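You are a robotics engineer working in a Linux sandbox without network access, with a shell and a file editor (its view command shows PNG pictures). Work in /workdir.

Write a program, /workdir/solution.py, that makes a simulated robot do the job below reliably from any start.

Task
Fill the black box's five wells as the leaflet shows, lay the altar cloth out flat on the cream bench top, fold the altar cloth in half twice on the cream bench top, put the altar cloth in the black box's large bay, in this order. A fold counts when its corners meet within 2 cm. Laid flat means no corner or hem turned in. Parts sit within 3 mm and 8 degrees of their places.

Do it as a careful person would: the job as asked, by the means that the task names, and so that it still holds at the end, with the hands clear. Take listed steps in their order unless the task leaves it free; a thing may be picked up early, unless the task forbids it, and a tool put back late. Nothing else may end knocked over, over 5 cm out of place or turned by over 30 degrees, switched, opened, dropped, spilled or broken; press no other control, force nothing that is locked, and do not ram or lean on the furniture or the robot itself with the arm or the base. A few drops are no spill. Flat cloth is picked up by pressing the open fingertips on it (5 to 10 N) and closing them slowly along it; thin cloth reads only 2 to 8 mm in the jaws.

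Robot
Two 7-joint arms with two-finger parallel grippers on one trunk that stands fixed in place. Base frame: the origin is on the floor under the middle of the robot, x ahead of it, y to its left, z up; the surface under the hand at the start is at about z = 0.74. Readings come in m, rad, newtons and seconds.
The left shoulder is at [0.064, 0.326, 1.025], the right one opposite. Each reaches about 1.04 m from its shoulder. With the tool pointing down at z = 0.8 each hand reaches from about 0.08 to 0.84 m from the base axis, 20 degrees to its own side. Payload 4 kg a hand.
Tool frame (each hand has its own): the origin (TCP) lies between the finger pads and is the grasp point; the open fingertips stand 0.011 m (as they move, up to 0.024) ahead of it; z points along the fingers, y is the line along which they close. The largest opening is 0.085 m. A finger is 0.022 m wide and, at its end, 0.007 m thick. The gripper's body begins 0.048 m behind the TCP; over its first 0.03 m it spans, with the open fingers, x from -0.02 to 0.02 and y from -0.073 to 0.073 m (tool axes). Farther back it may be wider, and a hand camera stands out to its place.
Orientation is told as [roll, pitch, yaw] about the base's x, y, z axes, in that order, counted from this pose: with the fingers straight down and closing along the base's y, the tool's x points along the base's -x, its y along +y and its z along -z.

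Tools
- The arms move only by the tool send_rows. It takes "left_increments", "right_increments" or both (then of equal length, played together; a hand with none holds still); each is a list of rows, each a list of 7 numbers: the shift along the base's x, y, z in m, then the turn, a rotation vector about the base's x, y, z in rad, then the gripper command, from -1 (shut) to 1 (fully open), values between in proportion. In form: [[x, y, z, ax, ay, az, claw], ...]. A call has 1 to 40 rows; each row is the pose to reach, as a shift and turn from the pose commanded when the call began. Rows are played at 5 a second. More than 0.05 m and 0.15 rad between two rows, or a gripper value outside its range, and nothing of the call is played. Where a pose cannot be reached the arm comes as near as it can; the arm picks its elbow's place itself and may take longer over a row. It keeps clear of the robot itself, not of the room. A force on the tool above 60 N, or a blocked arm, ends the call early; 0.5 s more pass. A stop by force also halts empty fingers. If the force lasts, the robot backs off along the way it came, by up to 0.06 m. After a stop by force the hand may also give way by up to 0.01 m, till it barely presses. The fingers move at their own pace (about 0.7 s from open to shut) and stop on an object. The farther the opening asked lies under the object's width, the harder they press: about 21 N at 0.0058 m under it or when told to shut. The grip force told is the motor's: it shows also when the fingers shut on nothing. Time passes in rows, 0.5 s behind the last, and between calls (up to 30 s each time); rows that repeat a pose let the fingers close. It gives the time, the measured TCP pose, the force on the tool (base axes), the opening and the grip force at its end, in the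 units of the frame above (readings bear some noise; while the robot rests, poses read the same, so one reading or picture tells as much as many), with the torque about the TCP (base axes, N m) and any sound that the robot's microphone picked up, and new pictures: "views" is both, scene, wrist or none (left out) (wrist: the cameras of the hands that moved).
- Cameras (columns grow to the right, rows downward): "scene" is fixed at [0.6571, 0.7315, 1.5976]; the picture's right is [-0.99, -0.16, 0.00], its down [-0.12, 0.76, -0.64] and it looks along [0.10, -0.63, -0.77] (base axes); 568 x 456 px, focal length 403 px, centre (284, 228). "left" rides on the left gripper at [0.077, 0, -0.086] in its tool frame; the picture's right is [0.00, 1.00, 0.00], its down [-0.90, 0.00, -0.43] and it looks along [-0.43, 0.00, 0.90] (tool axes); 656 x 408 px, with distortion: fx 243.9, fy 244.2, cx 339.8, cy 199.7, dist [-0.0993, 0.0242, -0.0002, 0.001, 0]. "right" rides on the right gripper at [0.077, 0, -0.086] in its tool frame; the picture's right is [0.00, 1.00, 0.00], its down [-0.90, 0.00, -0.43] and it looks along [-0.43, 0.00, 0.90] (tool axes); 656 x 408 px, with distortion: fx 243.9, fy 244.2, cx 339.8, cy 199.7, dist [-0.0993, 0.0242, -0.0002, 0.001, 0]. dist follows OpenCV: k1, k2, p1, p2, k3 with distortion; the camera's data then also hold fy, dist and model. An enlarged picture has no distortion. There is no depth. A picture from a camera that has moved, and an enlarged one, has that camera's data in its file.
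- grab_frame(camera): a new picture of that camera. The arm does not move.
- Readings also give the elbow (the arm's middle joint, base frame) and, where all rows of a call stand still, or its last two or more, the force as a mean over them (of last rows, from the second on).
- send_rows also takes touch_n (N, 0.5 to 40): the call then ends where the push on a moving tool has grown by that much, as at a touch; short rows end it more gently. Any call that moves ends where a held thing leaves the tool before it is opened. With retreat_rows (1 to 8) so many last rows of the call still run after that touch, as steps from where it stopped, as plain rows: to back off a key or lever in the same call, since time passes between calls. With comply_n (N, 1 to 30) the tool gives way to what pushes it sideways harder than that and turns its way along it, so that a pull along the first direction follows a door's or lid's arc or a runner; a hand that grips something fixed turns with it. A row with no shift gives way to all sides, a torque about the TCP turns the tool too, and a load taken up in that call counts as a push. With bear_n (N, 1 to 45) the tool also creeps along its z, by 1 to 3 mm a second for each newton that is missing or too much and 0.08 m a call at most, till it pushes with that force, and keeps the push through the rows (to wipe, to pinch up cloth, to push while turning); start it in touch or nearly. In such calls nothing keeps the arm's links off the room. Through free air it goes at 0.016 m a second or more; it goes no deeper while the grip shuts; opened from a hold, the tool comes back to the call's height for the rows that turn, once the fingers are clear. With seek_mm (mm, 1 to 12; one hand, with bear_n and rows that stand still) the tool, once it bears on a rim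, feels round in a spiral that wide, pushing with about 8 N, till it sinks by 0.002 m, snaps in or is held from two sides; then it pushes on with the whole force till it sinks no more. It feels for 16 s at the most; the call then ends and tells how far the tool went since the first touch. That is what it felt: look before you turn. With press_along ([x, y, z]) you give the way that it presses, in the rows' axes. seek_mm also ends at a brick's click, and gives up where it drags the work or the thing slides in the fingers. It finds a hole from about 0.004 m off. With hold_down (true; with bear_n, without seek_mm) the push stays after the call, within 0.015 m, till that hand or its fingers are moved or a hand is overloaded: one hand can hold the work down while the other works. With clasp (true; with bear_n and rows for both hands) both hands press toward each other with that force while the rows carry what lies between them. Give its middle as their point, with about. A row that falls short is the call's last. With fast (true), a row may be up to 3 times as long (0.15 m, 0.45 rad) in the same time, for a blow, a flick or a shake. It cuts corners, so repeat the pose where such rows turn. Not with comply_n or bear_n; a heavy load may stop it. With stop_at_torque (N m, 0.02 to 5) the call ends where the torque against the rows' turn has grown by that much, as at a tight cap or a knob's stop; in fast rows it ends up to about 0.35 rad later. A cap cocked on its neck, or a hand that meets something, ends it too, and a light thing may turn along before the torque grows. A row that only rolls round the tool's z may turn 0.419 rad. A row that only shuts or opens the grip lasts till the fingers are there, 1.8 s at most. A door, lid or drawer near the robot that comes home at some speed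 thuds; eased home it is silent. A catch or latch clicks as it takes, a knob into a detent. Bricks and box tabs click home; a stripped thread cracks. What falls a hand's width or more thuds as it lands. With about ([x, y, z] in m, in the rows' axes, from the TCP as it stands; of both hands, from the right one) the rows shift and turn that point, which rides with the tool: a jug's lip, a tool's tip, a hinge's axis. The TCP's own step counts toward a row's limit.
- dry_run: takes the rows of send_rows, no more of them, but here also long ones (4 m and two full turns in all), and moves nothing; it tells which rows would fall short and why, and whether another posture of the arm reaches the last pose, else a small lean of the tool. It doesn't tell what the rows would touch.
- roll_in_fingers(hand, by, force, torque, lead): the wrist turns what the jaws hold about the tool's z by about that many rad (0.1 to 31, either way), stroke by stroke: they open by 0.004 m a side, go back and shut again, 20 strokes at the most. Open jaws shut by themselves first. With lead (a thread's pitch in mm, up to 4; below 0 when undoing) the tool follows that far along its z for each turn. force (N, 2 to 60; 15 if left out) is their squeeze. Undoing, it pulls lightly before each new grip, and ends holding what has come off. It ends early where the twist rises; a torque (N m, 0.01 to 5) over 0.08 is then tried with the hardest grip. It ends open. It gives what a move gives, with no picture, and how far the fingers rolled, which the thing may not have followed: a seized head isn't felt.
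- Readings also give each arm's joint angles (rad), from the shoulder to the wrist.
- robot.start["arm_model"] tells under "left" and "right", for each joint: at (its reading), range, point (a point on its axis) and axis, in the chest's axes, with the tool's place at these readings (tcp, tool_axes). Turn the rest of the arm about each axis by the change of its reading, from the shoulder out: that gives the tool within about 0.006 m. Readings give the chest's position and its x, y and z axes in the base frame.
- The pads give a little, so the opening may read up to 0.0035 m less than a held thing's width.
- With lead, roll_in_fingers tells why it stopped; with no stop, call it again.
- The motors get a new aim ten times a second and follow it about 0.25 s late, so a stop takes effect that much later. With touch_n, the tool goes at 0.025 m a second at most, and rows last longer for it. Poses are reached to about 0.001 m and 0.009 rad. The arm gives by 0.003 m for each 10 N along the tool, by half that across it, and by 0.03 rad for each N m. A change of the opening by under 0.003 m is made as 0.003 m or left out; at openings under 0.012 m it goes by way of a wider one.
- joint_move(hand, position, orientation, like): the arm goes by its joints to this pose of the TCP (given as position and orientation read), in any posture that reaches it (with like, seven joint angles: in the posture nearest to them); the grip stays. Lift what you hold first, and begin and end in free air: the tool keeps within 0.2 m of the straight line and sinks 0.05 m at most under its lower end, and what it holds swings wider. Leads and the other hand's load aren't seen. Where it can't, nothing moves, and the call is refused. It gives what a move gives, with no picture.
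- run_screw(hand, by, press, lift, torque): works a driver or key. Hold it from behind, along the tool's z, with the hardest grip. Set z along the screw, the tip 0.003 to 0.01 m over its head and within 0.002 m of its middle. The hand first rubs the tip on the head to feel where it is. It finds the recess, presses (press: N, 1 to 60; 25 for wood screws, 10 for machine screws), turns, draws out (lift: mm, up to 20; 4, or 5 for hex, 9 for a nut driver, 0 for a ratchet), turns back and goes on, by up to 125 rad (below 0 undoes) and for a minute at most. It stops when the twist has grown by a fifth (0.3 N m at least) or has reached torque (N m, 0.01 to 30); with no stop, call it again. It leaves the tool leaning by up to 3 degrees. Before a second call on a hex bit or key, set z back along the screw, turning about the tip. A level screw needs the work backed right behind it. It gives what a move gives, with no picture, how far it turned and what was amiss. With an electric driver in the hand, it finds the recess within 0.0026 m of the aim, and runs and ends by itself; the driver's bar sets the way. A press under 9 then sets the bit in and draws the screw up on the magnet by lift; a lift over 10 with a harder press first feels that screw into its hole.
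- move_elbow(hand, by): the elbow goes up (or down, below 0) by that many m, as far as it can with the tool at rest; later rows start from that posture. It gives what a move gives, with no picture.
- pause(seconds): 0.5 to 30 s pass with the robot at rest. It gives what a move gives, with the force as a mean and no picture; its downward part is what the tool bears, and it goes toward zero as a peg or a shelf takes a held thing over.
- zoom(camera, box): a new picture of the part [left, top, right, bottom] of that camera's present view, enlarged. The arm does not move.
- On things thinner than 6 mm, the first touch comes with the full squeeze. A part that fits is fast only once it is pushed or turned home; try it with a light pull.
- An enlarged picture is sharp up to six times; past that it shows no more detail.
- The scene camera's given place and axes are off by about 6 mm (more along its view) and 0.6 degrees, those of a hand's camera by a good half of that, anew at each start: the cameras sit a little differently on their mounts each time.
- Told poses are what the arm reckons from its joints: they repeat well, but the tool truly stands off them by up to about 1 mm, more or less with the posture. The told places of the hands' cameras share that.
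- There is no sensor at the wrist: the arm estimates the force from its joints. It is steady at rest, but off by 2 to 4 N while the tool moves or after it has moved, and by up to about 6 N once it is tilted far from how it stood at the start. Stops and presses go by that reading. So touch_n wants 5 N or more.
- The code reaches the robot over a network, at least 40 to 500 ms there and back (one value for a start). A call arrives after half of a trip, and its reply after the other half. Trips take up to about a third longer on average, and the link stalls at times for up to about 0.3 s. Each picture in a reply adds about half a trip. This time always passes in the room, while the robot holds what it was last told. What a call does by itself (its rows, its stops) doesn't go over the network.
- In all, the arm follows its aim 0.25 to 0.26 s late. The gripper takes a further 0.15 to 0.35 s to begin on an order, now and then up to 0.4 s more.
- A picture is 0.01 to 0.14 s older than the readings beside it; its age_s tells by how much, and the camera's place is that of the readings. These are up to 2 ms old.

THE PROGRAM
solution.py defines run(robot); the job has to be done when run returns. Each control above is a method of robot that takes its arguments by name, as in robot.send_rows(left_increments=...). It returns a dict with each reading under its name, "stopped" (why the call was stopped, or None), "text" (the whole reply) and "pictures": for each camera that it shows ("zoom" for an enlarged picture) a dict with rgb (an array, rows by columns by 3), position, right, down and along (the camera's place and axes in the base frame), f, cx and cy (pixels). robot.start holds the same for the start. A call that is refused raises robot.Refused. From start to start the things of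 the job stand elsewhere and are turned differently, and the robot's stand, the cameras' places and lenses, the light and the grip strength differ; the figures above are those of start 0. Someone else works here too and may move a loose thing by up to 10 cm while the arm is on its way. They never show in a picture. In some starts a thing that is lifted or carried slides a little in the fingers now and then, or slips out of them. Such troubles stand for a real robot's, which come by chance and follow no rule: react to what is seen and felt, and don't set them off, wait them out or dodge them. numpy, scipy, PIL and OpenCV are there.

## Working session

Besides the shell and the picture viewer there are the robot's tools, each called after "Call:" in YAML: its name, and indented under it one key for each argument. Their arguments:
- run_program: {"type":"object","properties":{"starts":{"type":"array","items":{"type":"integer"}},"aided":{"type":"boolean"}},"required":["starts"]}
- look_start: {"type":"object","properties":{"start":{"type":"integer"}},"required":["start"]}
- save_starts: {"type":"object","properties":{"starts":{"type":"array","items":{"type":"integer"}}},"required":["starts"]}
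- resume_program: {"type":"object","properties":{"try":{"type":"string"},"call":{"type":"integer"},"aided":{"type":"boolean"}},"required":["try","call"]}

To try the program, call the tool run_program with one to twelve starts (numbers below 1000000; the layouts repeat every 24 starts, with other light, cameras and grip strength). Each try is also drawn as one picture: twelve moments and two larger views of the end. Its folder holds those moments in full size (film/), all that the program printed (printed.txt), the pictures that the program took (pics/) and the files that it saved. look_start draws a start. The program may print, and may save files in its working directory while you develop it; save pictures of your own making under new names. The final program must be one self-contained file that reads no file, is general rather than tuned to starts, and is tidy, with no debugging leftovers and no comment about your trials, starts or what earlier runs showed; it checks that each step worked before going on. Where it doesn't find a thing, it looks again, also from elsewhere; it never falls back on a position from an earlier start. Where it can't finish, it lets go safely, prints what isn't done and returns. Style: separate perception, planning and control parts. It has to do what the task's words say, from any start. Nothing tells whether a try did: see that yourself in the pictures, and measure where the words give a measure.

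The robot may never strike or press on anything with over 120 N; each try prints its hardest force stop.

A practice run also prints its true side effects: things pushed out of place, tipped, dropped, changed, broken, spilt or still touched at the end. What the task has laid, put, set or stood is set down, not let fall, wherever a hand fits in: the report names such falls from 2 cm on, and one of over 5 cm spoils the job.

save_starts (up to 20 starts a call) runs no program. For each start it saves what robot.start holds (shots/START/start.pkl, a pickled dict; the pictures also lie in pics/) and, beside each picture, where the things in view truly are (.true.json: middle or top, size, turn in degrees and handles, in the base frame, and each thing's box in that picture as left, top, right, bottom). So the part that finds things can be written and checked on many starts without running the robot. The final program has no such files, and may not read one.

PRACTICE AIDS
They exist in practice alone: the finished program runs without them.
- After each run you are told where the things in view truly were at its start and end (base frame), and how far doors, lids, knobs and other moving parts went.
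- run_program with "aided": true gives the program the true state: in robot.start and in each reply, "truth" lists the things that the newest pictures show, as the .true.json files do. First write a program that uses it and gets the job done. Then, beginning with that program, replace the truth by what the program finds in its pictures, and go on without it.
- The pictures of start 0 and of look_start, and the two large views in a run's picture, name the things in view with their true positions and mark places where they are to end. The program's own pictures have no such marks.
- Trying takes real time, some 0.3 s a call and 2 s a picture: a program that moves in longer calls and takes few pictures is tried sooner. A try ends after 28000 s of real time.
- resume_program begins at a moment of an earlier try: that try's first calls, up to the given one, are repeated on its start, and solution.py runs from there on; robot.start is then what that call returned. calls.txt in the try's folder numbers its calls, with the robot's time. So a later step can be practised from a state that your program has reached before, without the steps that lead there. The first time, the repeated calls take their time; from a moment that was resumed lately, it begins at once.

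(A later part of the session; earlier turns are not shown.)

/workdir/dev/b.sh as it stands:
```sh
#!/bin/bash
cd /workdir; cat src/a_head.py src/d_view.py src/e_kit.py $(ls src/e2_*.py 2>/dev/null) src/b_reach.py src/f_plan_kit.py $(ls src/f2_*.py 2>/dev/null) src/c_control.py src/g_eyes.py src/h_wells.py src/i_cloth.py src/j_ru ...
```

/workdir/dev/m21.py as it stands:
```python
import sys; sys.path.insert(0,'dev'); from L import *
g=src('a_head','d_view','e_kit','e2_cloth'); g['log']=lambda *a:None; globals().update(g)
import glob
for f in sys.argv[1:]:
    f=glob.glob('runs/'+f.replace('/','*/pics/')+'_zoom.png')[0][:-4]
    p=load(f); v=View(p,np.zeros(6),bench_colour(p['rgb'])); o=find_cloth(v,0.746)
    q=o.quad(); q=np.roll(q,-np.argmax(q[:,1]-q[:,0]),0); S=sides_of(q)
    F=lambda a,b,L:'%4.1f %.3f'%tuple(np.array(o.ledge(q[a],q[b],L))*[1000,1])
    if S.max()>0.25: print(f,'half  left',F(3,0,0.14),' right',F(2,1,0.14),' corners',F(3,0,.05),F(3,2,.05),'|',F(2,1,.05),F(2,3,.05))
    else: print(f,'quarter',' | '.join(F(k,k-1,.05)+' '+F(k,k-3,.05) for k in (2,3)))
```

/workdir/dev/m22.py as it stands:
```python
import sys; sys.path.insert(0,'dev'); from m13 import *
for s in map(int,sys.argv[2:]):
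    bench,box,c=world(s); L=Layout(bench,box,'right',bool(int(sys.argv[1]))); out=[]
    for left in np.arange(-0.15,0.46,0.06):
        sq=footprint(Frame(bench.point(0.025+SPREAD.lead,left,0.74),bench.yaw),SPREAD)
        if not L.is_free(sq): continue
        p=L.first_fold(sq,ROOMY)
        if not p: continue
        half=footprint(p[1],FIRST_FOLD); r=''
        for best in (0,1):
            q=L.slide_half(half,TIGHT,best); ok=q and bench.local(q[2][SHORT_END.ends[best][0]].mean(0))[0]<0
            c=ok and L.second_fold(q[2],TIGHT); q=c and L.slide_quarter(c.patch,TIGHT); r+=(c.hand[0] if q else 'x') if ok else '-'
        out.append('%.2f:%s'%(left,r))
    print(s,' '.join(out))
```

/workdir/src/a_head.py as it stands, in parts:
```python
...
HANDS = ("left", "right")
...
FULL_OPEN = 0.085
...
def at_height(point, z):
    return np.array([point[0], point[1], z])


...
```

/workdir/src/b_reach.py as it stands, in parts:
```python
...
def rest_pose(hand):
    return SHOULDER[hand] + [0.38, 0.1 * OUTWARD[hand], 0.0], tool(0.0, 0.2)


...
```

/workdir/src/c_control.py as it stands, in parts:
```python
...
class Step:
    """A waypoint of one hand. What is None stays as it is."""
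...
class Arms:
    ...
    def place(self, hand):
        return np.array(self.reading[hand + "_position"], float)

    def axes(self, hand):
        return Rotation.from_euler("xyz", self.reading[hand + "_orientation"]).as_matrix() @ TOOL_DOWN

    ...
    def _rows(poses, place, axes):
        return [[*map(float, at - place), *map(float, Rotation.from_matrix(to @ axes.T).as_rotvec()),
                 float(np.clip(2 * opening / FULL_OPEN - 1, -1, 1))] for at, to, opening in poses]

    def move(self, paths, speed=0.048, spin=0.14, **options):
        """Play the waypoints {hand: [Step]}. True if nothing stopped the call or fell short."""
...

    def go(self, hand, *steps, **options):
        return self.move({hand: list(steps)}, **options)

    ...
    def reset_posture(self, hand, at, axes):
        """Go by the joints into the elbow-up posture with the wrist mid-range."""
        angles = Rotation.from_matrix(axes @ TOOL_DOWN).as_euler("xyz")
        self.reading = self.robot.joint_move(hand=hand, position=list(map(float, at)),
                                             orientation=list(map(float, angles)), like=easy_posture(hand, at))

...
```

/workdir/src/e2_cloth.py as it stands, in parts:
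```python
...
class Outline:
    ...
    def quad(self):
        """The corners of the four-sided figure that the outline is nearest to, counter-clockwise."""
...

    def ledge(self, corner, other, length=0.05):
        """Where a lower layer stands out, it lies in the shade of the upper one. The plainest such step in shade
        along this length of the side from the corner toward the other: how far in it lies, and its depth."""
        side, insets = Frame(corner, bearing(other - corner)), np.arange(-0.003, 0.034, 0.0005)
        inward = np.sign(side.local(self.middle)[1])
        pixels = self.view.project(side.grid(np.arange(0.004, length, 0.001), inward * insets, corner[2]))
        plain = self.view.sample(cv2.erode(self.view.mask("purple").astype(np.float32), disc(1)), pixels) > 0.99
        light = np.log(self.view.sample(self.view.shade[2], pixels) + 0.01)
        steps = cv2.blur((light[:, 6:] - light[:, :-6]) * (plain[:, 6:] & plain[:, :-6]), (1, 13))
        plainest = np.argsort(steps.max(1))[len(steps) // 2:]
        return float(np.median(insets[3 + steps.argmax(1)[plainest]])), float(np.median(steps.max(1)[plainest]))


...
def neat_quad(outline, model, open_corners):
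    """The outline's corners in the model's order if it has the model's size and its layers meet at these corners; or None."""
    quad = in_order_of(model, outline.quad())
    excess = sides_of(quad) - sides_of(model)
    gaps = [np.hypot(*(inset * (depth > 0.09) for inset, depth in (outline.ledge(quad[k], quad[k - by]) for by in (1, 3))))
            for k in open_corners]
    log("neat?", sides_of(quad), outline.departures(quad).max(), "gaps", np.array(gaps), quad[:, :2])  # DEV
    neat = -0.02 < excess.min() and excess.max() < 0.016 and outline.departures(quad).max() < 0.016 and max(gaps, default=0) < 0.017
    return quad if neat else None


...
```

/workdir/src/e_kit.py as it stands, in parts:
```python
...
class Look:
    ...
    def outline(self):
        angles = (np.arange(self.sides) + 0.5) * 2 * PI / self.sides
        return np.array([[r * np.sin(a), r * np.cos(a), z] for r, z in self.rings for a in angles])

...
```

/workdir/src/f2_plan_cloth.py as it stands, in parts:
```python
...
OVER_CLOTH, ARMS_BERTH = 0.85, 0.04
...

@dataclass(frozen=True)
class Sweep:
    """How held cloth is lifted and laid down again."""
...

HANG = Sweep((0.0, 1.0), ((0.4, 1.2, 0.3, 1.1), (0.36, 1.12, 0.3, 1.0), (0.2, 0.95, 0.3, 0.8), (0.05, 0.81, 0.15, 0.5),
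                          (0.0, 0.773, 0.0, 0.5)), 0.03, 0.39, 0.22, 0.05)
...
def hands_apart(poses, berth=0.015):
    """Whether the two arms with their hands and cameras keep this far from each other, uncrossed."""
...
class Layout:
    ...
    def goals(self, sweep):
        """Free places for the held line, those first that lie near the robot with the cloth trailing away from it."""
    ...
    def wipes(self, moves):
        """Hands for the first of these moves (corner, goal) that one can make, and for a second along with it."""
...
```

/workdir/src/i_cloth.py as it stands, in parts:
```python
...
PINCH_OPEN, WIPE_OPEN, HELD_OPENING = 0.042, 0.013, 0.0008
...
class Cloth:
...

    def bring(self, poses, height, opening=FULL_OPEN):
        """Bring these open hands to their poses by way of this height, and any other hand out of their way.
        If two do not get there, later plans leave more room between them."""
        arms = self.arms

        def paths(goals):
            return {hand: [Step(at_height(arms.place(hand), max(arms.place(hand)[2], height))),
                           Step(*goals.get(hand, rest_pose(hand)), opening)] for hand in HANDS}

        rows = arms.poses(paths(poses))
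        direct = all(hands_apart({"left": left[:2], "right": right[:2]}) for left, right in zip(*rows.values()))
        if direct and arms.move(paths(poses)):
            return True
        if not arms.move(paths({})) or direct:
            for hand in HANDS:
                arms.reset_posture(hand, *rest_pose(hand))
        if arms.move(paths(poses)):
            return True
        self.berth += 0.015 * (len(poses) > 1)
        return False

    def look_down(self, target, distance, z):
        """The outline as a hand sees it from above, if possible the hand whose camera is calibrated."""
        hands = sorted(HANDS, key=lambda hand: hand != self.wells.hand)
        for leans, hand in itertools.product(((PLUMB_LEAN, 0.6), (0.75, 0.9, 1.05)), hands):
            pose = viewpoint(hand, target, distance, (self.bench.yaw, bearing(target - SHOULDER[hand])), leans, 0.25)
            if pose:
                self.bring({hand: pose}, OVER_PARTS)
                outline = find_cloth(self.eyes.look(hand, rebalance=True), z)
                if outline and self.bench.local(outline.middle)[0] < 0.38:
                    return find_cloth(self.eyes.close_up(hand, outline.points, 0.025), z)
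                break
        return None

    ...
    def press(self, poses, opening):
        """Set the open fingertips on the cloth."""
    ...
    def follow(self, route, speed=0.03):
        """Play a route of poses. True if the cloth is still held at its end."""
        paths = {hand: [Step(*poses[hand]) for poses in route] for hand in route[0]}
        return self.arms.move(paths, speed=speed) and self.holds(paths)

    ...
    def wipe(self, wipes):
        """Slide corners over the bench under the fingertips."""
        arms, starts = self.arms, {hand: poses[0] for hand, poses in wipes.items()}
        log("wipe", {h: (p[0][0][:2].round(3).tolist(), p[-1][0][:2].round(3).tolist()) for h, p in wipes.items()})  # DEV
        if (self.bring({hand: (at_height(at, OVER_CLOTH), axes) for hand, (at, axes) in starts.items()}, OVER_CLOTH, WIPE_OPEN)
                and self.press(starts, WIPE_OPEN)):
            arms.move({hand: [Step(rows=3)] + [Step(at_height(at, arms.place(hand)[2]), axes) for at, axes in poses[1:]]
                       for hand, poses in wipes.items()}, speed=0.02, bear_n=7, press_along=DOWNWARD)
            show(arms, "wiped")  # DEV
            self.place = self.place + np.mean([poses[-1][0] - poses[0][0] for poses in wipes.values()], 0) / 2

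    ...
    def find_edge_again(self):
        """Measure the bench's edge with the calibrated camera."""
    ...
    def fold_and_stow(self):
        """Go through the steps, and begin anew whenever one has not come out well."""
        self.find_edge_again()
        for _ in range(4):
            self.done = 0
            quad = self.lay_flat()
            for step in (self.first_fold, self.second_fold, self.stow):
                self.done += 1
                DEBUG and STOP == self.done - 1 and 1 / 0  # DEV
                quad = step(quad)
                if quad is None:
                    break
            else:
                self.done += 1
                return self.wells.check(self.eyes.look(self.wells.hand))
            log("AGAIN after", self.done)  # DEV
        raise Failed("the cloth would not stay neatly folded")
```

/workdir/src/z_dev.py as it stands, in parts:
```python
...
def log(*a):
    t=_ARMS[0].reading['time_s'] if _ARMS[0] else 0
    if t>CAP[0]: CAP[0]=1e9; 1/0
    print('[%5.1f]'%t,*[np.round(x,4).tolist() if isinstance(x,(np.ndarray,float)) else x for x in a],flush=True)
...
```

View /workdir/tmp/a.png

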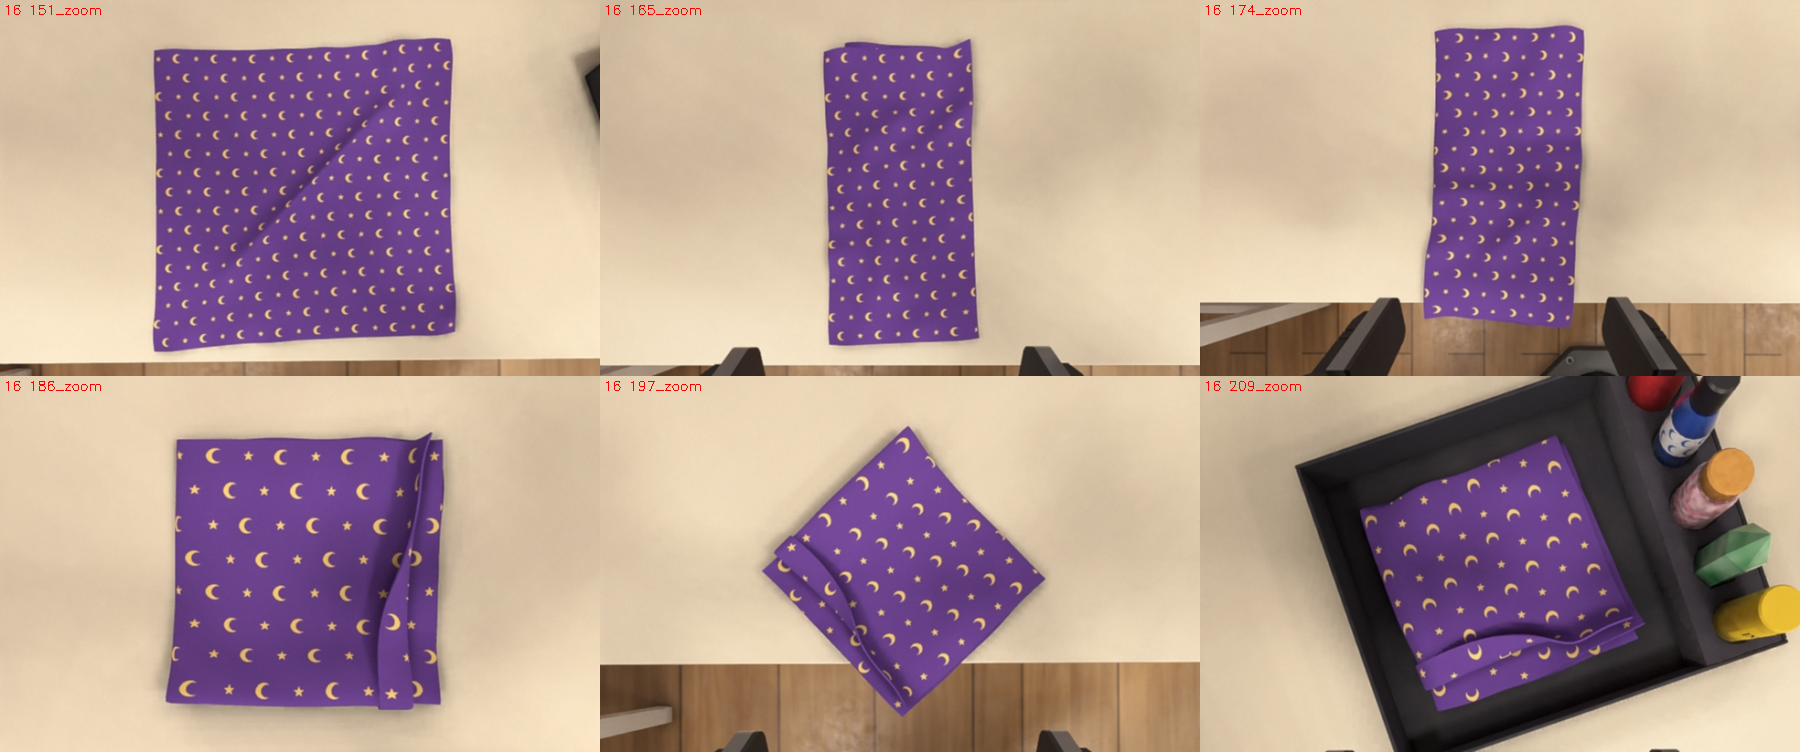

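```bash
cd /workdir; python3 - <<'E'
p='src/f2_plan_cloth.py'; s=open(p).read()
old=s[s.index("HANG = Sweep"):s.index("@dataclass(frozen=True)\nclass Flap")]
new='''# Just after the hem has met the bench the way down is shallow, so that the hem trails and is not turned under.
HANG = Sweep((0.0, 1.0), ((0.42, 1.2, 0.3, 1.1), (0.4, 1.165, 0.3, 1.1), (0.35, 1.14, 0.3, 1.1), (0.2, 0.99, 0.3, 0.8),
                          (0.05, 0.82, 0.15, 0.5), (0.0, 0.773, 0.0, 0.5)), 0.03, 0.39, 0.22, 0.05)
SPREAD = Sweep((0.0, 0.95), ((0.32, 1.075, 0.5, 1.0), (0.31, 1.05, 0.5, 1.0), (0.27, 1.033, 0.5, 1.0), (0.16, 0.925, 0.4, 0.8),
                             (0.05, 0.808, 0.15, 0.4), (0.0, 0.771, 0.0, 0.3)), 0.025, 0.291, 0.316, 0.025)
FIRST_FOLD = Sweep((0.0, 0.9), ((0.205, 0.93, 0.0, 0.5), (0.195, 0.908, 0.0, 0.5), (0.15, 0.893, 0.0, 0.5), (0.108, 0.858, 0.0, 0.4),
                                (0.045, 0.798, 0.0, 0.3), (0.0, 0.772, 0.0, 0.2)), 0.016, 0.142, 0.316, 0.02)


'''
s=s.replace(old,new); open(p,'w').write(s)

p='src/e2_cloth.py'; s=open(p).read()
s=s.replace('''    gaps = [np.hypot(*(inset * (depth > 0.09) for inset, depth in (outline.ledge(quad[k], quad[k - by]) for by in (1, 3))))
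            for k in open_corners]''','''    ledges = [[outline.ledge(quad[k], quad[k - by], length) for by in (1, 3)] for k in open_corners for length in (0.05, 0.11)]
    gaps = [np.hypot(*(inset * (depth > 0.09) for inset, depth in pair)) for pair in ledges]''')
s=s.replace("def ledge(self, corner, other, length=0.05):","def ledge(self, corner, other, length):")
open(p,'w').write(s)

p='src/c_control.py'; s=open(p).read()
s=s.replace('''    def go(self, hand,''','''    def could(self, paths):
        """Whether the robot reckons that it could play these waypoints, with its arms clear of each other."""
        poses = self.poses(paths)
        rows = {hand + "_increments": self._rows(poses[hand][:40], self.place(hand), self.axes(hand)) for hand in paths}
        return "fall short" not in self.robot.dry_run(**rows)["text"]

    def go(self, hand,''')
open(p,'w').write(s)

p='src/i_cloth.py'; s=open(p).read()
old=s[s.index("    def bring("):s.index("    def look_down")]
new='''    def bring(self, poses, height, opening=FULL_OPEN, then=None):
        """Bring these open hands to their poses by way of this height, and any other hand out of their way,
        in postures from which the paths `then` can follow. If two hands do not get there, later plans give them more room."""
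        arms = self.arms

        def paths(goals):
            return {hand: [Step(at_height(arms.place(hand), max(arms.place(hand)[2], height))),
                           Step(*goals.get(hand, rest_pose(hand)), opening)] for hand in HANDS}

        def arrive():
            return arms.move(paths(poses)) and (not then or arms.could(then))

        rows = arms.poses(paths(poses))
        direct = all(hands_apart({"left": left[:2], "right": right[:2]}) for left, right in zip(*rows.values()))
        if direct and arrive():
            return True
        log("by way of rest", direct)  # DEV
        if not arms.move(paths({})) or direct or then:
            for hand in HANDS:
                arms.reset_posture(hand, *rest_pose(hand))
        if arrive():
            return True
        self.berth += 0.015 * (len(poses) > 1)
        log("BERTH", self.berth)  # DEV
        return False

'''
s=s.replace(old,new)
old=s[s.index("        if (self.bring({hand: (at_height(at, OVER_CLOTH), axes) for hand, (at, axes) in starts.items()}"):s.index("            arms.move({hand: [Step(rows=3)] + [")]
new='''        above = {hand: (at_height(at, OVER_CLOTH), axes) for hand, (at, axes) in starts.items()}
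        strokes = {hand: [Step(*pose) for pose in poses] + [Step(at_height(poses[-1][0], OVER_CLOTH))] for hand, poses in wipes.items()}
        if self.bring(above, OVER_CLOTH, WIPE_OPEN, strokes) and self.press(starts, WIPE_OPEN):
'''
s=s.replace(old,new)
s=s.replace('''        self.find_edge_again()
        for _ in range(4):''','''        self.arms.reset_posture(self.wells.hand, *rest_pose(self.wells.hand))
        self.find_edge_again()
        for _ in range(4):''')
open(p,'w').write(s)
E
sed -i 's/F(k,k-1,.05)+. .+F(k,k-3,.05)/F(k,k-1,.05)+" "+F(k,k-3,.05)+" L "+F(k,k-1,.11)+" "+F(k,k-3,.11)/' dev/m21.py
python3 dev/m21.py 072/195 073/278 065/186 076_start14/175 076_start6/180 080/186 072/222 076_start6/204
for s in "3 8" "14 22 6"; do python3 dev/m22.py 1 $s & done; wait;  python3 dev/m22.py 0 16
```

```text
runs/072_start3/pics/195_zoom quarter  3.0 0.103  2.0 0.049 L  3.0 0.079  3.0 0.109 |  2.0 0.175  2.0 0.055 L  2.5 0.141  4.0 0.065
runs/073_start8/pics/278_zoom quarter  3.0 0.107 17.5 0.461 L  4.0 0.117 17.5 0.306 |  3.0 0.362  3.5 0.122 L  5.0 0.279  4.5 0.139
runs/065_start3/pics/186_zoom quarter  2.5 0.037  5.5 0.705 L  3.0 0.037  6.0 0.504 |  9.5 0.228  2.5 0.448 L  7.5 0.311  2.5 0.409
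runs/076_start14/pics/175_zoom quarter  3.5 0.091 12.5 0.246 L  5.0 0.159 12.5 0.198 |  2.5 0.334  3.0 0.122 L  7.0 0.177  5.0 0.119
runs/076_start6/pics/180_zoom quarter  3.0 0.040  4.0 0.419 L  3.0 0.040  4.5 0.318 |  7.5 0.147  3.0 0.593 L  7.0 0.197  3.0 0.491
runs/080_start16/pics/186_zoom quarter  2.0 0.042  2.5 0.056 L  2.0 0.063  3.0 0.054 |  2.0 0.031 32.5 0.011 L  3.5 0.043 32.5 0.010
runs/072_start3/pics/222_zoom quarter  5.0 0.295  3.0 0.304 L  5.0 0.253  3.0 0.298 |  4.0 0.258  3.0 0.233 L  3.0 0.286  5.0 0.183
runs/076_start6/pics/204_zoom quarter  6.0 0.132  3.0 0.323 L  6.5 0.209  3.0 0.326 |  3.0 0.344  6.0 0.200 L  3.0 0.332  5.5 0.217
14 0.15:ll
22 0.09:ll 0.15:ll
6 0.09:ll 0.15:ll 0.21:ll 0.27:ll
3 -0.03:ll 0.03:ll 0.09:ll 0.15:ll
8 0.03:ll 0.09:ll 0.15:ll 0.21:ll 0.27:ll
16 0.15:rr 0.21:rr 0.27:rr
```

```bash
cd /workdir && ls && ls src dev && wc -l src/* && cat dev/b.sh && cat dev/e58.py && cat dev/cap.py
```

```text
dev
pics
runs
shots
solution.py
src
start0
tmp
dev:
L.py
an.py
b.sh
cap.py
e1.py
e10.py
e11.py
e12.py
e13.py
e14.py
e15.py
e16.py
e17.py
e18.py
e19.py
e2.py
e20.py
e21.py
e22.py
e23.py
e24.py
e25.py
e26.py
e3.py
e30.py
e31.py
e32.py
e4.py
e40.py
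e41.py
e42.py
e43.py
e44.py
e45.py
e46.py
e47.py
e48.py
e49.py
e5.py
e50.py
e51.py
e52.py
e53.py
e54.py
e55.py
e56.py
e57.py
e58.py
e6.py
e7.py
e8.py
e9.py
full.py
grid.py
last.sh
m1.py
m10.py
m11.py
m12.py
m13.py
m14.py
m15.py
m16.py
m17.py
m18.py
m19.py
m2.py
m20.py
m21.py
m22.py
m23.py
m24.py
m25.py
m26.py
m3.py
m4.py
m5.py
m6.py
m7.py
m8.py
m9.py
mont.py
o.sh
p.sh
sheet.py
t.py
x0.py
x1.py
x2.py

src:
a_head.py
b_reach.py
c_control.py
d_view.py
e2_cloth.py
e_kit.py
f2_plan_cloth.py
f_plan_kit.py
g_eyes.py
h_wells.py
i_cloth.py
j_run.py
z_dev.py
    88 src/a_head.py
    68 src/b_reach.py
   123 src/c_control.py
   117 src/d_view.py
   174 src/e2_cloth.py
   350 src/e_kit.py
   468 src/f2_plan_cloth.py
   132 src/f_plan_kit.py
    40 src/g_eyes.py
   291 src/h_wells.py
   379 src/i_cloth.py
    47 src/j_run.py
    34 src/z_dev.py
  2311 total
#!/bin/bash
cd /workdir; cat src/a_head.py src/d_view.py src/e_kit.py $(ls src/e2_*.py 2>/dev/null) src/b_reach.py src/f_plan_kit.py $(ls src/f2_*.py 2>/dev/null) src/c_control.py src/g_eyes.py src/h_wells.py src/i_cloth.py src/j_run.py src/z_dev.py dev/$1.py > solution.py; python3 -c "import ast;ast.parse(open('solution.py').read())"
DEBUG=False; STOP=9
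def run(robot):
    A,E,W,C=boot3(robot); CAP[0]=A.reading['time_s']+230
    try: C.fold_and_stow(); log('DONE')
    except (ZeroDivisionError,Failed) as e: print('stop',e)
    show(A,'end'); log('cpu',_time.process_time(),'real',_time.time()-_T0)
CAP[0]=420
```

```bash
cd /workdir && cat src/i_cloth.py src/j_run.py
```

```text
# ======================================================================================
# Control: the cloth
# ======================================================================================

PINCH_OPEN, WIPE_OPEN, HELD_OPENING = 0.042, 0.013, 0.0008
DOWNWARD = [0, 0, -1]
CLOTH_STEPS = ("lay the cloth flat", "fold it once", "fold it again", "put it in the bay")


class Cloth:
    """Lays the cloth flat, folds it twice and puts it in the bay."""

    def __init__(self, arms, eyes, wells):
        self.arms, self.eyes, self.wells = arms, eyes, wells
        self.bench, self.place, self.outline = wells.bench, None, None
        self.berth, self.done = ARMS_BERTH, 0

    def plan(self, step, *args):
        """What a planning step of Layout gives with the usual leans, or else with any."""
        plans = (step(Layout(self.bench, self.wells.box, self.wells.hand, usual, self.berth), *args) for usual in (True, False))
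        return next(filter(None, plans), None)

    # ---- looking

    def bring(self, poses, height, opening=FULL_OPEN, then=None):
        """Bring these open hands to their poses by way of this height, and any other hand out of their way,
        in postures from which the paths `then` can follow. If two hands do not get there, later plans give them more room."""
        arms = self.arms

        def paths(goals):
            return {hand: [Step(at_height(arms.place(hand), max(arms.place(hand)[2], height))),
                           Step(*goals.get(hand, rest_pose(hand)), opening)] for hand in HANDS}

        def arrive():
            return arms.move(paths(poses)) and (not then or arms.could(then))

        rows = arms.poses(paths(poses))
        direct = all(hands_apart({"left": left[:2], "right": right[:2]}) for left, right in zip(*rows.values()))
        if direct and arrive():
            return True
        log("by way of rest", direct)  # DEV
        if not arms.move(paths({})) or direct or then:
            for hand in HANDS:
                arms.reset_posture(hand, *rest_pose(hand))
        if arrive():
            return True
        self.berth += 0.015 * (len(poses) > 1)
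        log("BERTH", self.berth)  # DEV
        return False

    def look_down(self, target, distance, z):
        """The outline as a hand sees it from above, if possible the hand whose camera is calibrated."""
        hands = sorted(HANDS, key=lambda hand: hand != self.wells.hand)
        for leans, hand in itertools.product(((PLUMB_LEAN, 0.6), (0.75, 0.9, 1.05)), hands):
            pose = viewpoint(hand, target, distance, (self.bench.yaw, bearing(target - SHOULDER[hand])), leans, 0.25)
            if pose:
                self.bring({hand: pose}, OVER_PARTS)
                outline = find_cloth(self.eyes.look(hand, rebalance=True), z)
                if outline and self.bench.local(outline.middle)[0] < 0.38:
                    return find_cloth(self.eyes.close_up(hand, outline.points, 0.025), z)
                break
        return None

    def survey(self, distance=0.48, z=BENCH_Z + 0.002):
        """The cloth's outline, seen whole from above."""
        others = [self.bench.point(0.18, left, BENCH_Z) for left in (0.32, 0.0, 0.55, -0.3)]
        for target in others if self.place is None else [self.place, *others]:
            for _ in range(3):
                outline = self.look_down(at_height(target, BENCH_Z), distance, z)
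                if not outline:
                    break
                self.outline, self.place = outline, outline.middle
                show(self.arms, "survey")  # DEV
                if span(target, self.place) < (0.1 if outline.sure.mean() > 0.93 else 0.03):
                    return outline
                target = self.place
        raise Failed("the cloth was not found")

    def measure(self, model, open_corners=()):
        """The corners of the cloth if it lies neatly on a patch like the model, or None."""
        return neat_quad(self.survey(0.14 + sides_of(model).mean(), model[0, 2]), model, open_corners)

    def lies_on(self, quad):
        """Whether the edges that the calibrated camera sees just now are still those of this patch."""
        outline = find_cloth(self.eyes.look(self.wells.hand), quad[0, 2])
        outline and log("lies on", outline.sure.sum(), np.percentile(outline.departures(quad)[outline.sure], [50, 75, 90]) if outline.sure.any() else None)  # DEV
        return bool(outline) and outline.sure.sum() > 25 and np.percentile(outline.departures(quad)[outline.sure], 75) < 0.008

    # ---- handling

    def hover(self, pinches):
        return self.bring({hand: pinch.pose(OVER_CLOTH) for hand, pinch in pinches.items()}, OVER_CLOTH)

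    def holds(self, hands):
        return all(self.arms.asked[hand] < 0.01 and HELD_OPENING < self.arms.opening(hand) < 0.02 for hand in hands)

    def press(self, poses, opening):
        """Set the open fingertips on the cloth."""
        arms = self.arms
        if not arms.move({hand: [Step(at_height(at, 0.812), axes, opening), Step(at_height(at, 0.776))]
                          for hand, (at, axes) in poses.items()}):
            return False
        arms.move({hand: [Step(at_height(at, 0.755 - 1.6 * opening ** 2))] for hand, (at, _) in poses.items()}, touch_n=6)
        return True

    def ease(self, hands, rise):
        self.arms.move({hand: [Step(self.arms.place(hand) + rise * UP, rows=2), Step()] for hand in hands})
        log("eased", [self.arms.opening(h) for h in hands])  # DEV
        return self.holds(hands)

    def pinch(self, pinches, force=9, rise=0.01):
        """Gather a ridge of cloth in each of these hands. True if all of them hold one."""
        if not self.press({hand: pinch.pose() for hand, pinch in pinches.items()}, PINCH_OPEN):
            return False
        self.arms.move({hand: [Step(rows=4), Step(opening=0.0, rows=4), Step()] for hand in pinches},
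                       bear_n=force, press_along=DOWNWARD)
        return self.ease(pinches, rise)

    def follow(self, route, speed=0.03):
        """Play a route of poses. True if the cloth is still held at its end."""
        paths = {hand: [Step(*poses[hand]) for poses in route] for hand in route[0]}
        return self.arms.move(paths, speed=speed) and self.holds(paths)

    def release(self, hands, opening=0.032):
        arms = self.arms
        arms.move({hand: [Step(opening=opening), Step(rows=2), Step(arms.place(hand) - 0.07 * arms.axes(hand)[:, 2])]
                   for hand in hands})
        show(arms, "released")  # DEV

    def lay(self, hold, goal, route, sweep):
        """Lift the held cloth, lay it down along the route and let go. True if it was held to the end."""
        count = len(sweep.waypoints) - 1
        if not self.follow(route[:-count], 0.04):
            return False
        show(self.arms, "hang"); DEBUG and [self.eyes.look(h) for h in route[0]]  # DEV
        if not self.follow(route[-count:]):
            return False
        show(self.arms, "laid"); DEBUG and [self.eyes.look(h) for h in route[0]]  # DEV
        self.place = footprint(goal, sweep).mean(0)
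        self.release(hold.pinches)
        return True

    def set_down(self):
        """Bring whatever the hands still hold down to the bench, and open them."""
        arms = self.arms
        holding = [hand for hand in HANDS if self.holds([hand])]
        empty = [hand for hand in HANDS if arms.asked[hand] < 0.06 and hand not in holding and arms.place(hand)[2] < 0.83]
        if empty:
            self.release(empty, PINCH_OPEN)
        if holding and min(arms.place(hand)[2] for hand in holding) > 0.8:
            for hand in set(HANDS) - set(holding):
                arms.go(hand, Step(*rest_pose(hand), FULL_OPEN))
            middle = np.mean([arms.place(hand) for hand in holding], 0)
            self.place = self.plan(Layout.landing, middle)[0]
            for z, options in ((middle[2] - 0.3 * (middle[2] - 0.8), {}), (0.8, {}), (0.775, {"touch_n": 8})):
                shift = at_height(self.place, z) - np.mean([arms.place(hand) for hand in holding], 0)
                arms.move({hand: [Step(arms.place(hand) + shift)] for hand in holding}, speed=0.03, **options)
        if holding:
            self.release(holding, PINCH_OPEN)

    # ---- laying flat

    def take_corner(self, hand, corner, pinch):
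        """Look at the corner again from close by and pinch it. Returns the corner and pinch as they were, or None."""
        for attempt in range(3):
            if attempt:
                self.arms.travel(hand, *pinch.pose(OVER_CLOTH), OVER_CLOTH, FULL_OPEN)
            outline = find_cloth(self.eyes.look(hand))
            seen = max(outline.corners() if outline else [], default=None,
                       key=lambda other: other.merit - 15 * span(other.point, corner.point))
            log("corner", hand, seen and (seen.point - corner.point)[:2])  # DEV
            if not seen or span(seen.point, corner.point) > 0.04:
                return None
            swing = np.clip(wrap(seen.inward - corner.inward), -0.4, 0.4)
            options = [Pinch(seen.point + CORNER_INSET * heading(seen.inward), pinch.facing + share * swing, pinch.lean)
                       for share in (1, 0)]
            pinch = next((option for option in options if reaches(hand, *option.pose(), 0)), None)
            if not pinch:
                return None
            if self.pinch({hand: pinch}):
                return seen, pinch
            self.release([hand], PINCH_OPEN)
            corner = seen
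        return None

    def spread(self, corners, pinches):
        """Take two neighbouring corners, draw their edge taut, let the cloth hang and lay it out."""
        arms = self.arms
        if not self.hover(pinches):
            return
        for hand in sorted(corners, key=lambda hand: corners[hand].merit):
            taken = self.take_corner(hand, corners[hand], pinches[hand])
            if not taken:
                return
            corners[hand], pinches[hand] = taken
        width = span(*(pinch.point for pinch in pinches.values()))
        slack, taut = (Layout.squared(pinches, corners, size) for size in (min(width, 0.2), TAUT_SPAN))
        route = [hold.poses(hold.line, 0.86, 0.0, 0.6, 0) for hold in (slack, taut)]
        if not (all(route) and self.follow(route[:1])):
            return
        arms.move({hand: [Step(*pose)] for hand, pose in route[1].items()}, touch_n=7)
        width = TAUT_SPAN - sum(span(arms.place(hand), pose[0]) for hand, pose in route[1].items())
        log("stretched", width, [arms.force(h) for h in HANDS], [arms.opening(h) for h in HANDS]); show(arms)  # DEV
        hold = Layout.squared(pinches, corners, width)
        plan = self.holds(HANDS) and self.plan(Layout.lay_flat, hold)
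        if plan:
            self.lay(hold, *plan, SPREAD)

    def hang_out(self, outline, attempt):
        """Let the cloth hang by two corners, or else from one hand, so that its folds fall out."""
        pair = self.plan(Layout.choose_pair, outline, attempt)
        single = not pair and self.plan(Layout.choose_one, outline, attempt)
        if pair:
            self.spread(*pair)
        elif not single:
            raise Failed("the cloth lies out of reach")
        elif self.hover(single[0].pinches) and self.pinch(single[0].pinches):
            self.lay(*single, HANG)
        self.set_down()

    def wipe(self, wipes):
        """Slide corners over the bench under the fingertips."""
        arms, starts = self.arms, {hand: poses[0] for hand, poses in wipes.items()}
        log("wipe", {h: (p[0][0][:2].round(3).tolist(), p[-1][0][:2].round(3).tolist()) for h, p in wipes.items()})  # DEV
        above = {hand: (at_height(at, OVER_CLOTH), axes) for hand, (at, axes) in starts.items()}
        strokes = {hand: [Step(*pose) for pose in poses] + [Step(at_height(poses[-1][0], OVER_CLOTH))] for hand, poses in wipes.items()}
        if self.bring(above, OVER_CLOTH, WIPE_OPEN, strokes) and self.press(starts, WIPE_OPEN):
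            arms.move({hand: [Step(rows=3)] + [Step(at_height(at, arms.place(hand)[2]), axes) for at, axes in poses[1:]]
                       for hand, poses in wipes.items()}, speed=0.02, bear_n=7, press_along=DOWNWARD)
            show(arms, "wiped")  # DEV
            self.place = self.place + np.mean([poses[-1][0] - poses[0][0] for poses in wipes.values()], 0) / 2

    def lay_flat(self):
        """Returns the cloth's corners once it lies flat where it can be folded."""
        widest, stalls = 0.0, 0
        for attempt in range(24):
            outline = self.survey()
            log("flat?", lies_flat(outline), "%.2f" % (outline.area / CLOTH_SIDE ** 2), "dep %.3f" % outline.departures(outline.quad()).max(), " ".join("(%.0f %.0f m%.1f)" % (*1000 * c.point[:2], c.merit) for c in outline.corners()))  # DEV
            if lies_flat(outline) and self.plan(Layout.first_fold, outline.quad(), TIGHT):
                return outline.quad()
            share = outline.area / CLOTH_SIDE ** 2
            widest, stalls = max(widest, share), 0 if share > widest + 0.02 else stalls + 1
            wipes = stalls < (4 if share > 0.75 else 2) and self.plan(Layout.square_up if share > 0.52 else Layout.draw_out, outline)
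            if wipes:
                self.wipe(wipes)
            else:
                self.hang_out(outline, attempt)
                widest = 0.0
        raise Failed("the cloth would not lie flat")

    # ---- folding and stowing

    def first_fold(self, quad):
        """Lift the flat cloth by its middle line and lay it down doubled. Returns its corners if it lies neatly, or None."""
        for _ in range(3):
            plan = quad is not None and self.plan(Layout.first_fold, quad, TIGHT)
            if not plan:
                return None
            hold, goal, route = plan
            log("fold 1", {h: (p.point[:2].round(4).tolist(), round(p.facing, 2), round(p.lean, 2)) for h, p in hold.pinches.items()}, goal)  # DEV
            if self.hover(hold.pinches) and self.lies_on(quad) and self.pinch(hold.pinches):
                laid = self.lay(hold, goal, route, FIRST_FOLD)
                self.set_down()
                return self.measure(footprint(goal, FIRST_FOLD) + (HALF_Z - BENCH_Z) * UP, (2, 3)) if laid else None
            self.set_down()
            quad = self.measure(quad)
        return None

    def slide(self, hand, poses):
        """Slide the stack over the bench under the open fingertips."""
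        arms, (at, axes) = self.arms, poses[0]
        if self.bring({hand: (at_height(at, OVER_CLOTH), axes)}, OVER_CLOTH, EDGE_OPEN) and self.press({hand: poses[0]}, EDGE_OPEN):
            steps = [Step(at_height(at, arms.place(hand)[2]), axes) for at, axes in poses[1:]]
            arms.go(hand, Step(rows=2), *steps, Step(), speed=0.02, spin=0.12, bear_n=6, press_along=DOWNWARD)
            log("slid", hand, arms.place(hand) - poses[-1][0], arms.force(hand))  # DEV
            arms.go(hand, Step(arms.place(hand) + 0.05 * UP, rows=2))
            show(arms, "slid")  # DEV

    def take_flap(self, carry):
        """Shut the jaws on the faces of the overhanging flap. True if they hold it."""
        arms, hand = self.arms, carry.hand
        before, low, under, raised, shut = carry.grip
        if (self.bring({hand: (at_height(before[0], OVER_CLOTH), before[1])}, OVER_CLOTH, EDGE_OPEN)
                and arms.go(hand, Step(*before), Step(*low), Step(*under, rows=2), Step(*raised, rows=3), Step())):
            DEBUG and self.eyes.look(hand)  # DEV
            arms.go(hand, Step(*shut, 0.0, rows=6), Step(rows=2))
        log("flap", hand, arms.opening(hand), arms.force(hand), arms.reading[hand + "_joint angles"]); show(arms)  # DEV
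        if self.holds([hand]):
            return True
        arms.go(hand, Step(opening=EDGE_OPEN, rows=3), Step(*before), Step(at_height(before[0], OVER_CLOTH)))
        return False

    def carry_flap(self, quad, slide_step, carry_step):
        """Slide the stack until a flap overhangs, and carry it by that as the planning step says.
        Returns the patch where it should then lie, or None."""
        for _ in range(6):
            carry = self.plan(carry_step, quad, TIGHT)
            log("carry", carry_step.__name__, carry and carry.hand, self.bench.local(quad))  # DEV
            if carry and self.take_flap(carry):
                return self.finish(carry, quad, carry_step)
            if not carry:
                slide = self.plan(slide_step, quad, TIGHT)
                if not slide:
                    return None
                hand, poses, quad = slide
                self.slide(hand, poses)
            self.place = quad.mean(0)
            quad = fit_patch(self.survey(0.3, quad[0, 2]), quad, self.bench)
            if quad is None:
                return None
        return None

    def finish(self, carry, quad, carry_step):
        """Lift the held flap, lay it down and let go. Returns the patch where the cloth should then lie, or None."""
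        arms, hand = self.arms, carry.hand
        held = self.follow([{hand: pose} for pose in carry.lift], 0.028)
        log("lifted", held, arms.opening(hand), arms.reading[hand + "_joint angles"]); show(arms); DEBUG and self.eyes.look(hand)  # DEV
        if held and carry_step is Layout.stow and self.wells.note_box(self.eyes.look(hand)):
            log("box seen", self.wells.box)  # DEV
            carry = self.plan(carry_step, quad, 0.0) or carry
            carry.lay.insert(0, carry.lift[-1])
        held = held and self.follow([{hand: pose} for pose in carry.lay], 0.02)
        log("laid", held, arms.opening(hand), arms.force(hand), arms.reading[hand + "_joint angles"]); show(arms); DEBUG and self.eyes.look(hand)  # DEV
        if held:
            self.place = carry.patch.mean(0)
            arms.go(hand, Step(*carry.leave[0], carry.opening, rows=4), Step(), Step(*carry.leave[1], rows=3),
                    Step(at_height(carry.leave[1][0], OVER_PARTS)))
        self.set_down()
        arms.reset_posture(hand, *rest_pose(hand))
        show(arms, "left")  # DEV
        return carry.patch if held else None

    def find_edge_again(self):
        """Measure the bench's edge with the calibrated camera."""
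        hand = self.wells.hand
        for left in (0.0, -0.15, -0.3):
            pose = viewpoint(hand, self.bench.point(0.05, left, BENCH_Z), 0.3, (self.bench.yaw,))
            if pose and self.bring({hand: pose}, OVER_PARTS):
                bench = find_bench([self.eyes.look(hand)])
                log("edge", self.bench, bench)  # DEV
                if bench and span(bench.origin, self.bench.origin) < 0.03:
                    self.bench = bench
                    return

    def second_fold(self, half):
        """Returns the quarter's corners if it lies neatly, or None. The lower layer takes the longer way round
        the new crease, so the end is taken at which it stands out."""
        best = np.argmax([self.outline.ledge(*half[near], 0.14)[1] for near, _ in SHORT_END.ends])
        log("ledges", np.array([self.outline.ledge(*half[near], 0.14) for near, _ in SHORT_END.ends]))  # DEV
        patch = self.carry_flap(half, functools.partial(Layout.slide_half, best=best), Layout.second_fold)
        return None if patch is None else self.measure(patch, [0])

    def stow(self, quarter):
        """Returns the quarter's corners if it lies neatly in the bay, or None."""
        self.wells.find_box_again()
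        patch = self.carry_flap(quarter, Layout.slide_quarter, Layout.stow)
        quad = None if patch is None else self.measure(patch, [0])
        return quad if quad is not None and np.abs(self.wells.box.local(quad)).max() < BAY_HALF + 0.003 else None

    def fold_and_stow(self):
        """Go through the steps, and begin anew whenever one has not come out well."""
        self.arms.reset_posture(self.wells.hand, *rest_pose(self.wells.hand))
        self.find_edge_again()
        for _ in range(4):
            self.done = 0
            quad = self.lay_flat()
            for step in (self.first_fold, self.second_fold, self.stow):
                self.done += 1
                DEBUG and STOP == self.done - 1 and 1 / 0  # DEV
                quad = step(quad)
                if quad is None:
                    break
            else:
                self.done += 1
                return self.wells.check(self.eyes.look(self.wells.hand))
            log("AGAIN after", self.done)  # DEV
        raise Failed("the cloth would not stay neatly folded")


# ======================================================================================
# The job
# ======================================================================================

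def look_for_bench(arms, eyes):
    """The bench's frame, from the first pictures or else from looks ahead."""
    bench = find_bench([eyes.view(hand, eyes.lens[hand]) for hand in HANDS])
    for hand in HANDS:
        arms.reset_posture(hand, *rest_pose(hand))
    for lean, facing in ((PLUMB_LEAN, 0.0), (0.8, 0.5), (0.8, -0.5)):
        if not bench:
            arms.move({hand: [Step(rest_pose(hand)[0], tool(facing, lean))] for hand in HANDS})
            bench = find_bench([eyes.look(hand, rebalance=True) for hand in HANDS])
    if not bench:
        raise Failed("the bench was not found")
    return bench


def withdraw(arms):
    """Set down what the hands still hold, open them and bring them clear."""
    for hand in HANDS:
        if arms.asked[hand] < 0.01 and arms.opening(hand) > HELD_OPENING:
            arms.go(hand, Step(at_height(arms.place(hand), TOUCH_Z)), touch_n=7)
            arms.go(hand, Step(opening=min(FULL_OPEN, arms.opening(hand) + 0.02), rows=3))
        arms.travel(hand, *rest_pose(hand), OVER_PARTS, FULL_OPEN)


def run(robot):
    arms = Arms(robot)
    _ARMS[0] = arms  # DEV
    eyes, wells, cloth = Eyes(robot, arms), None, None
    try:
        wells = Wells(arms, eyes, look_for_bench(arms, eyes))
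        wells.fill()
        cloth = Cloth(arms, eyes, wells)
        cloth.fold_and_stow()
    except (Failed, robot.Refused) as trouble:
        print("Stopped:", trouble)
    if cloth:
        cloth.set_down()
    withdraw(arms)
    undone = [f"seat the {part.name}" for part in PARTS if not wells or part not in wells.seated]
    undone += CLOTH_STEPS[cloth.done if cloth else 0:]
    print("Not done: " + "; ".join(undone) if undone else "The job is done.")
    show(arms, "end"); log("cpu", _time.process_time(), "real", _time.time() - _T0)  # DEV
```

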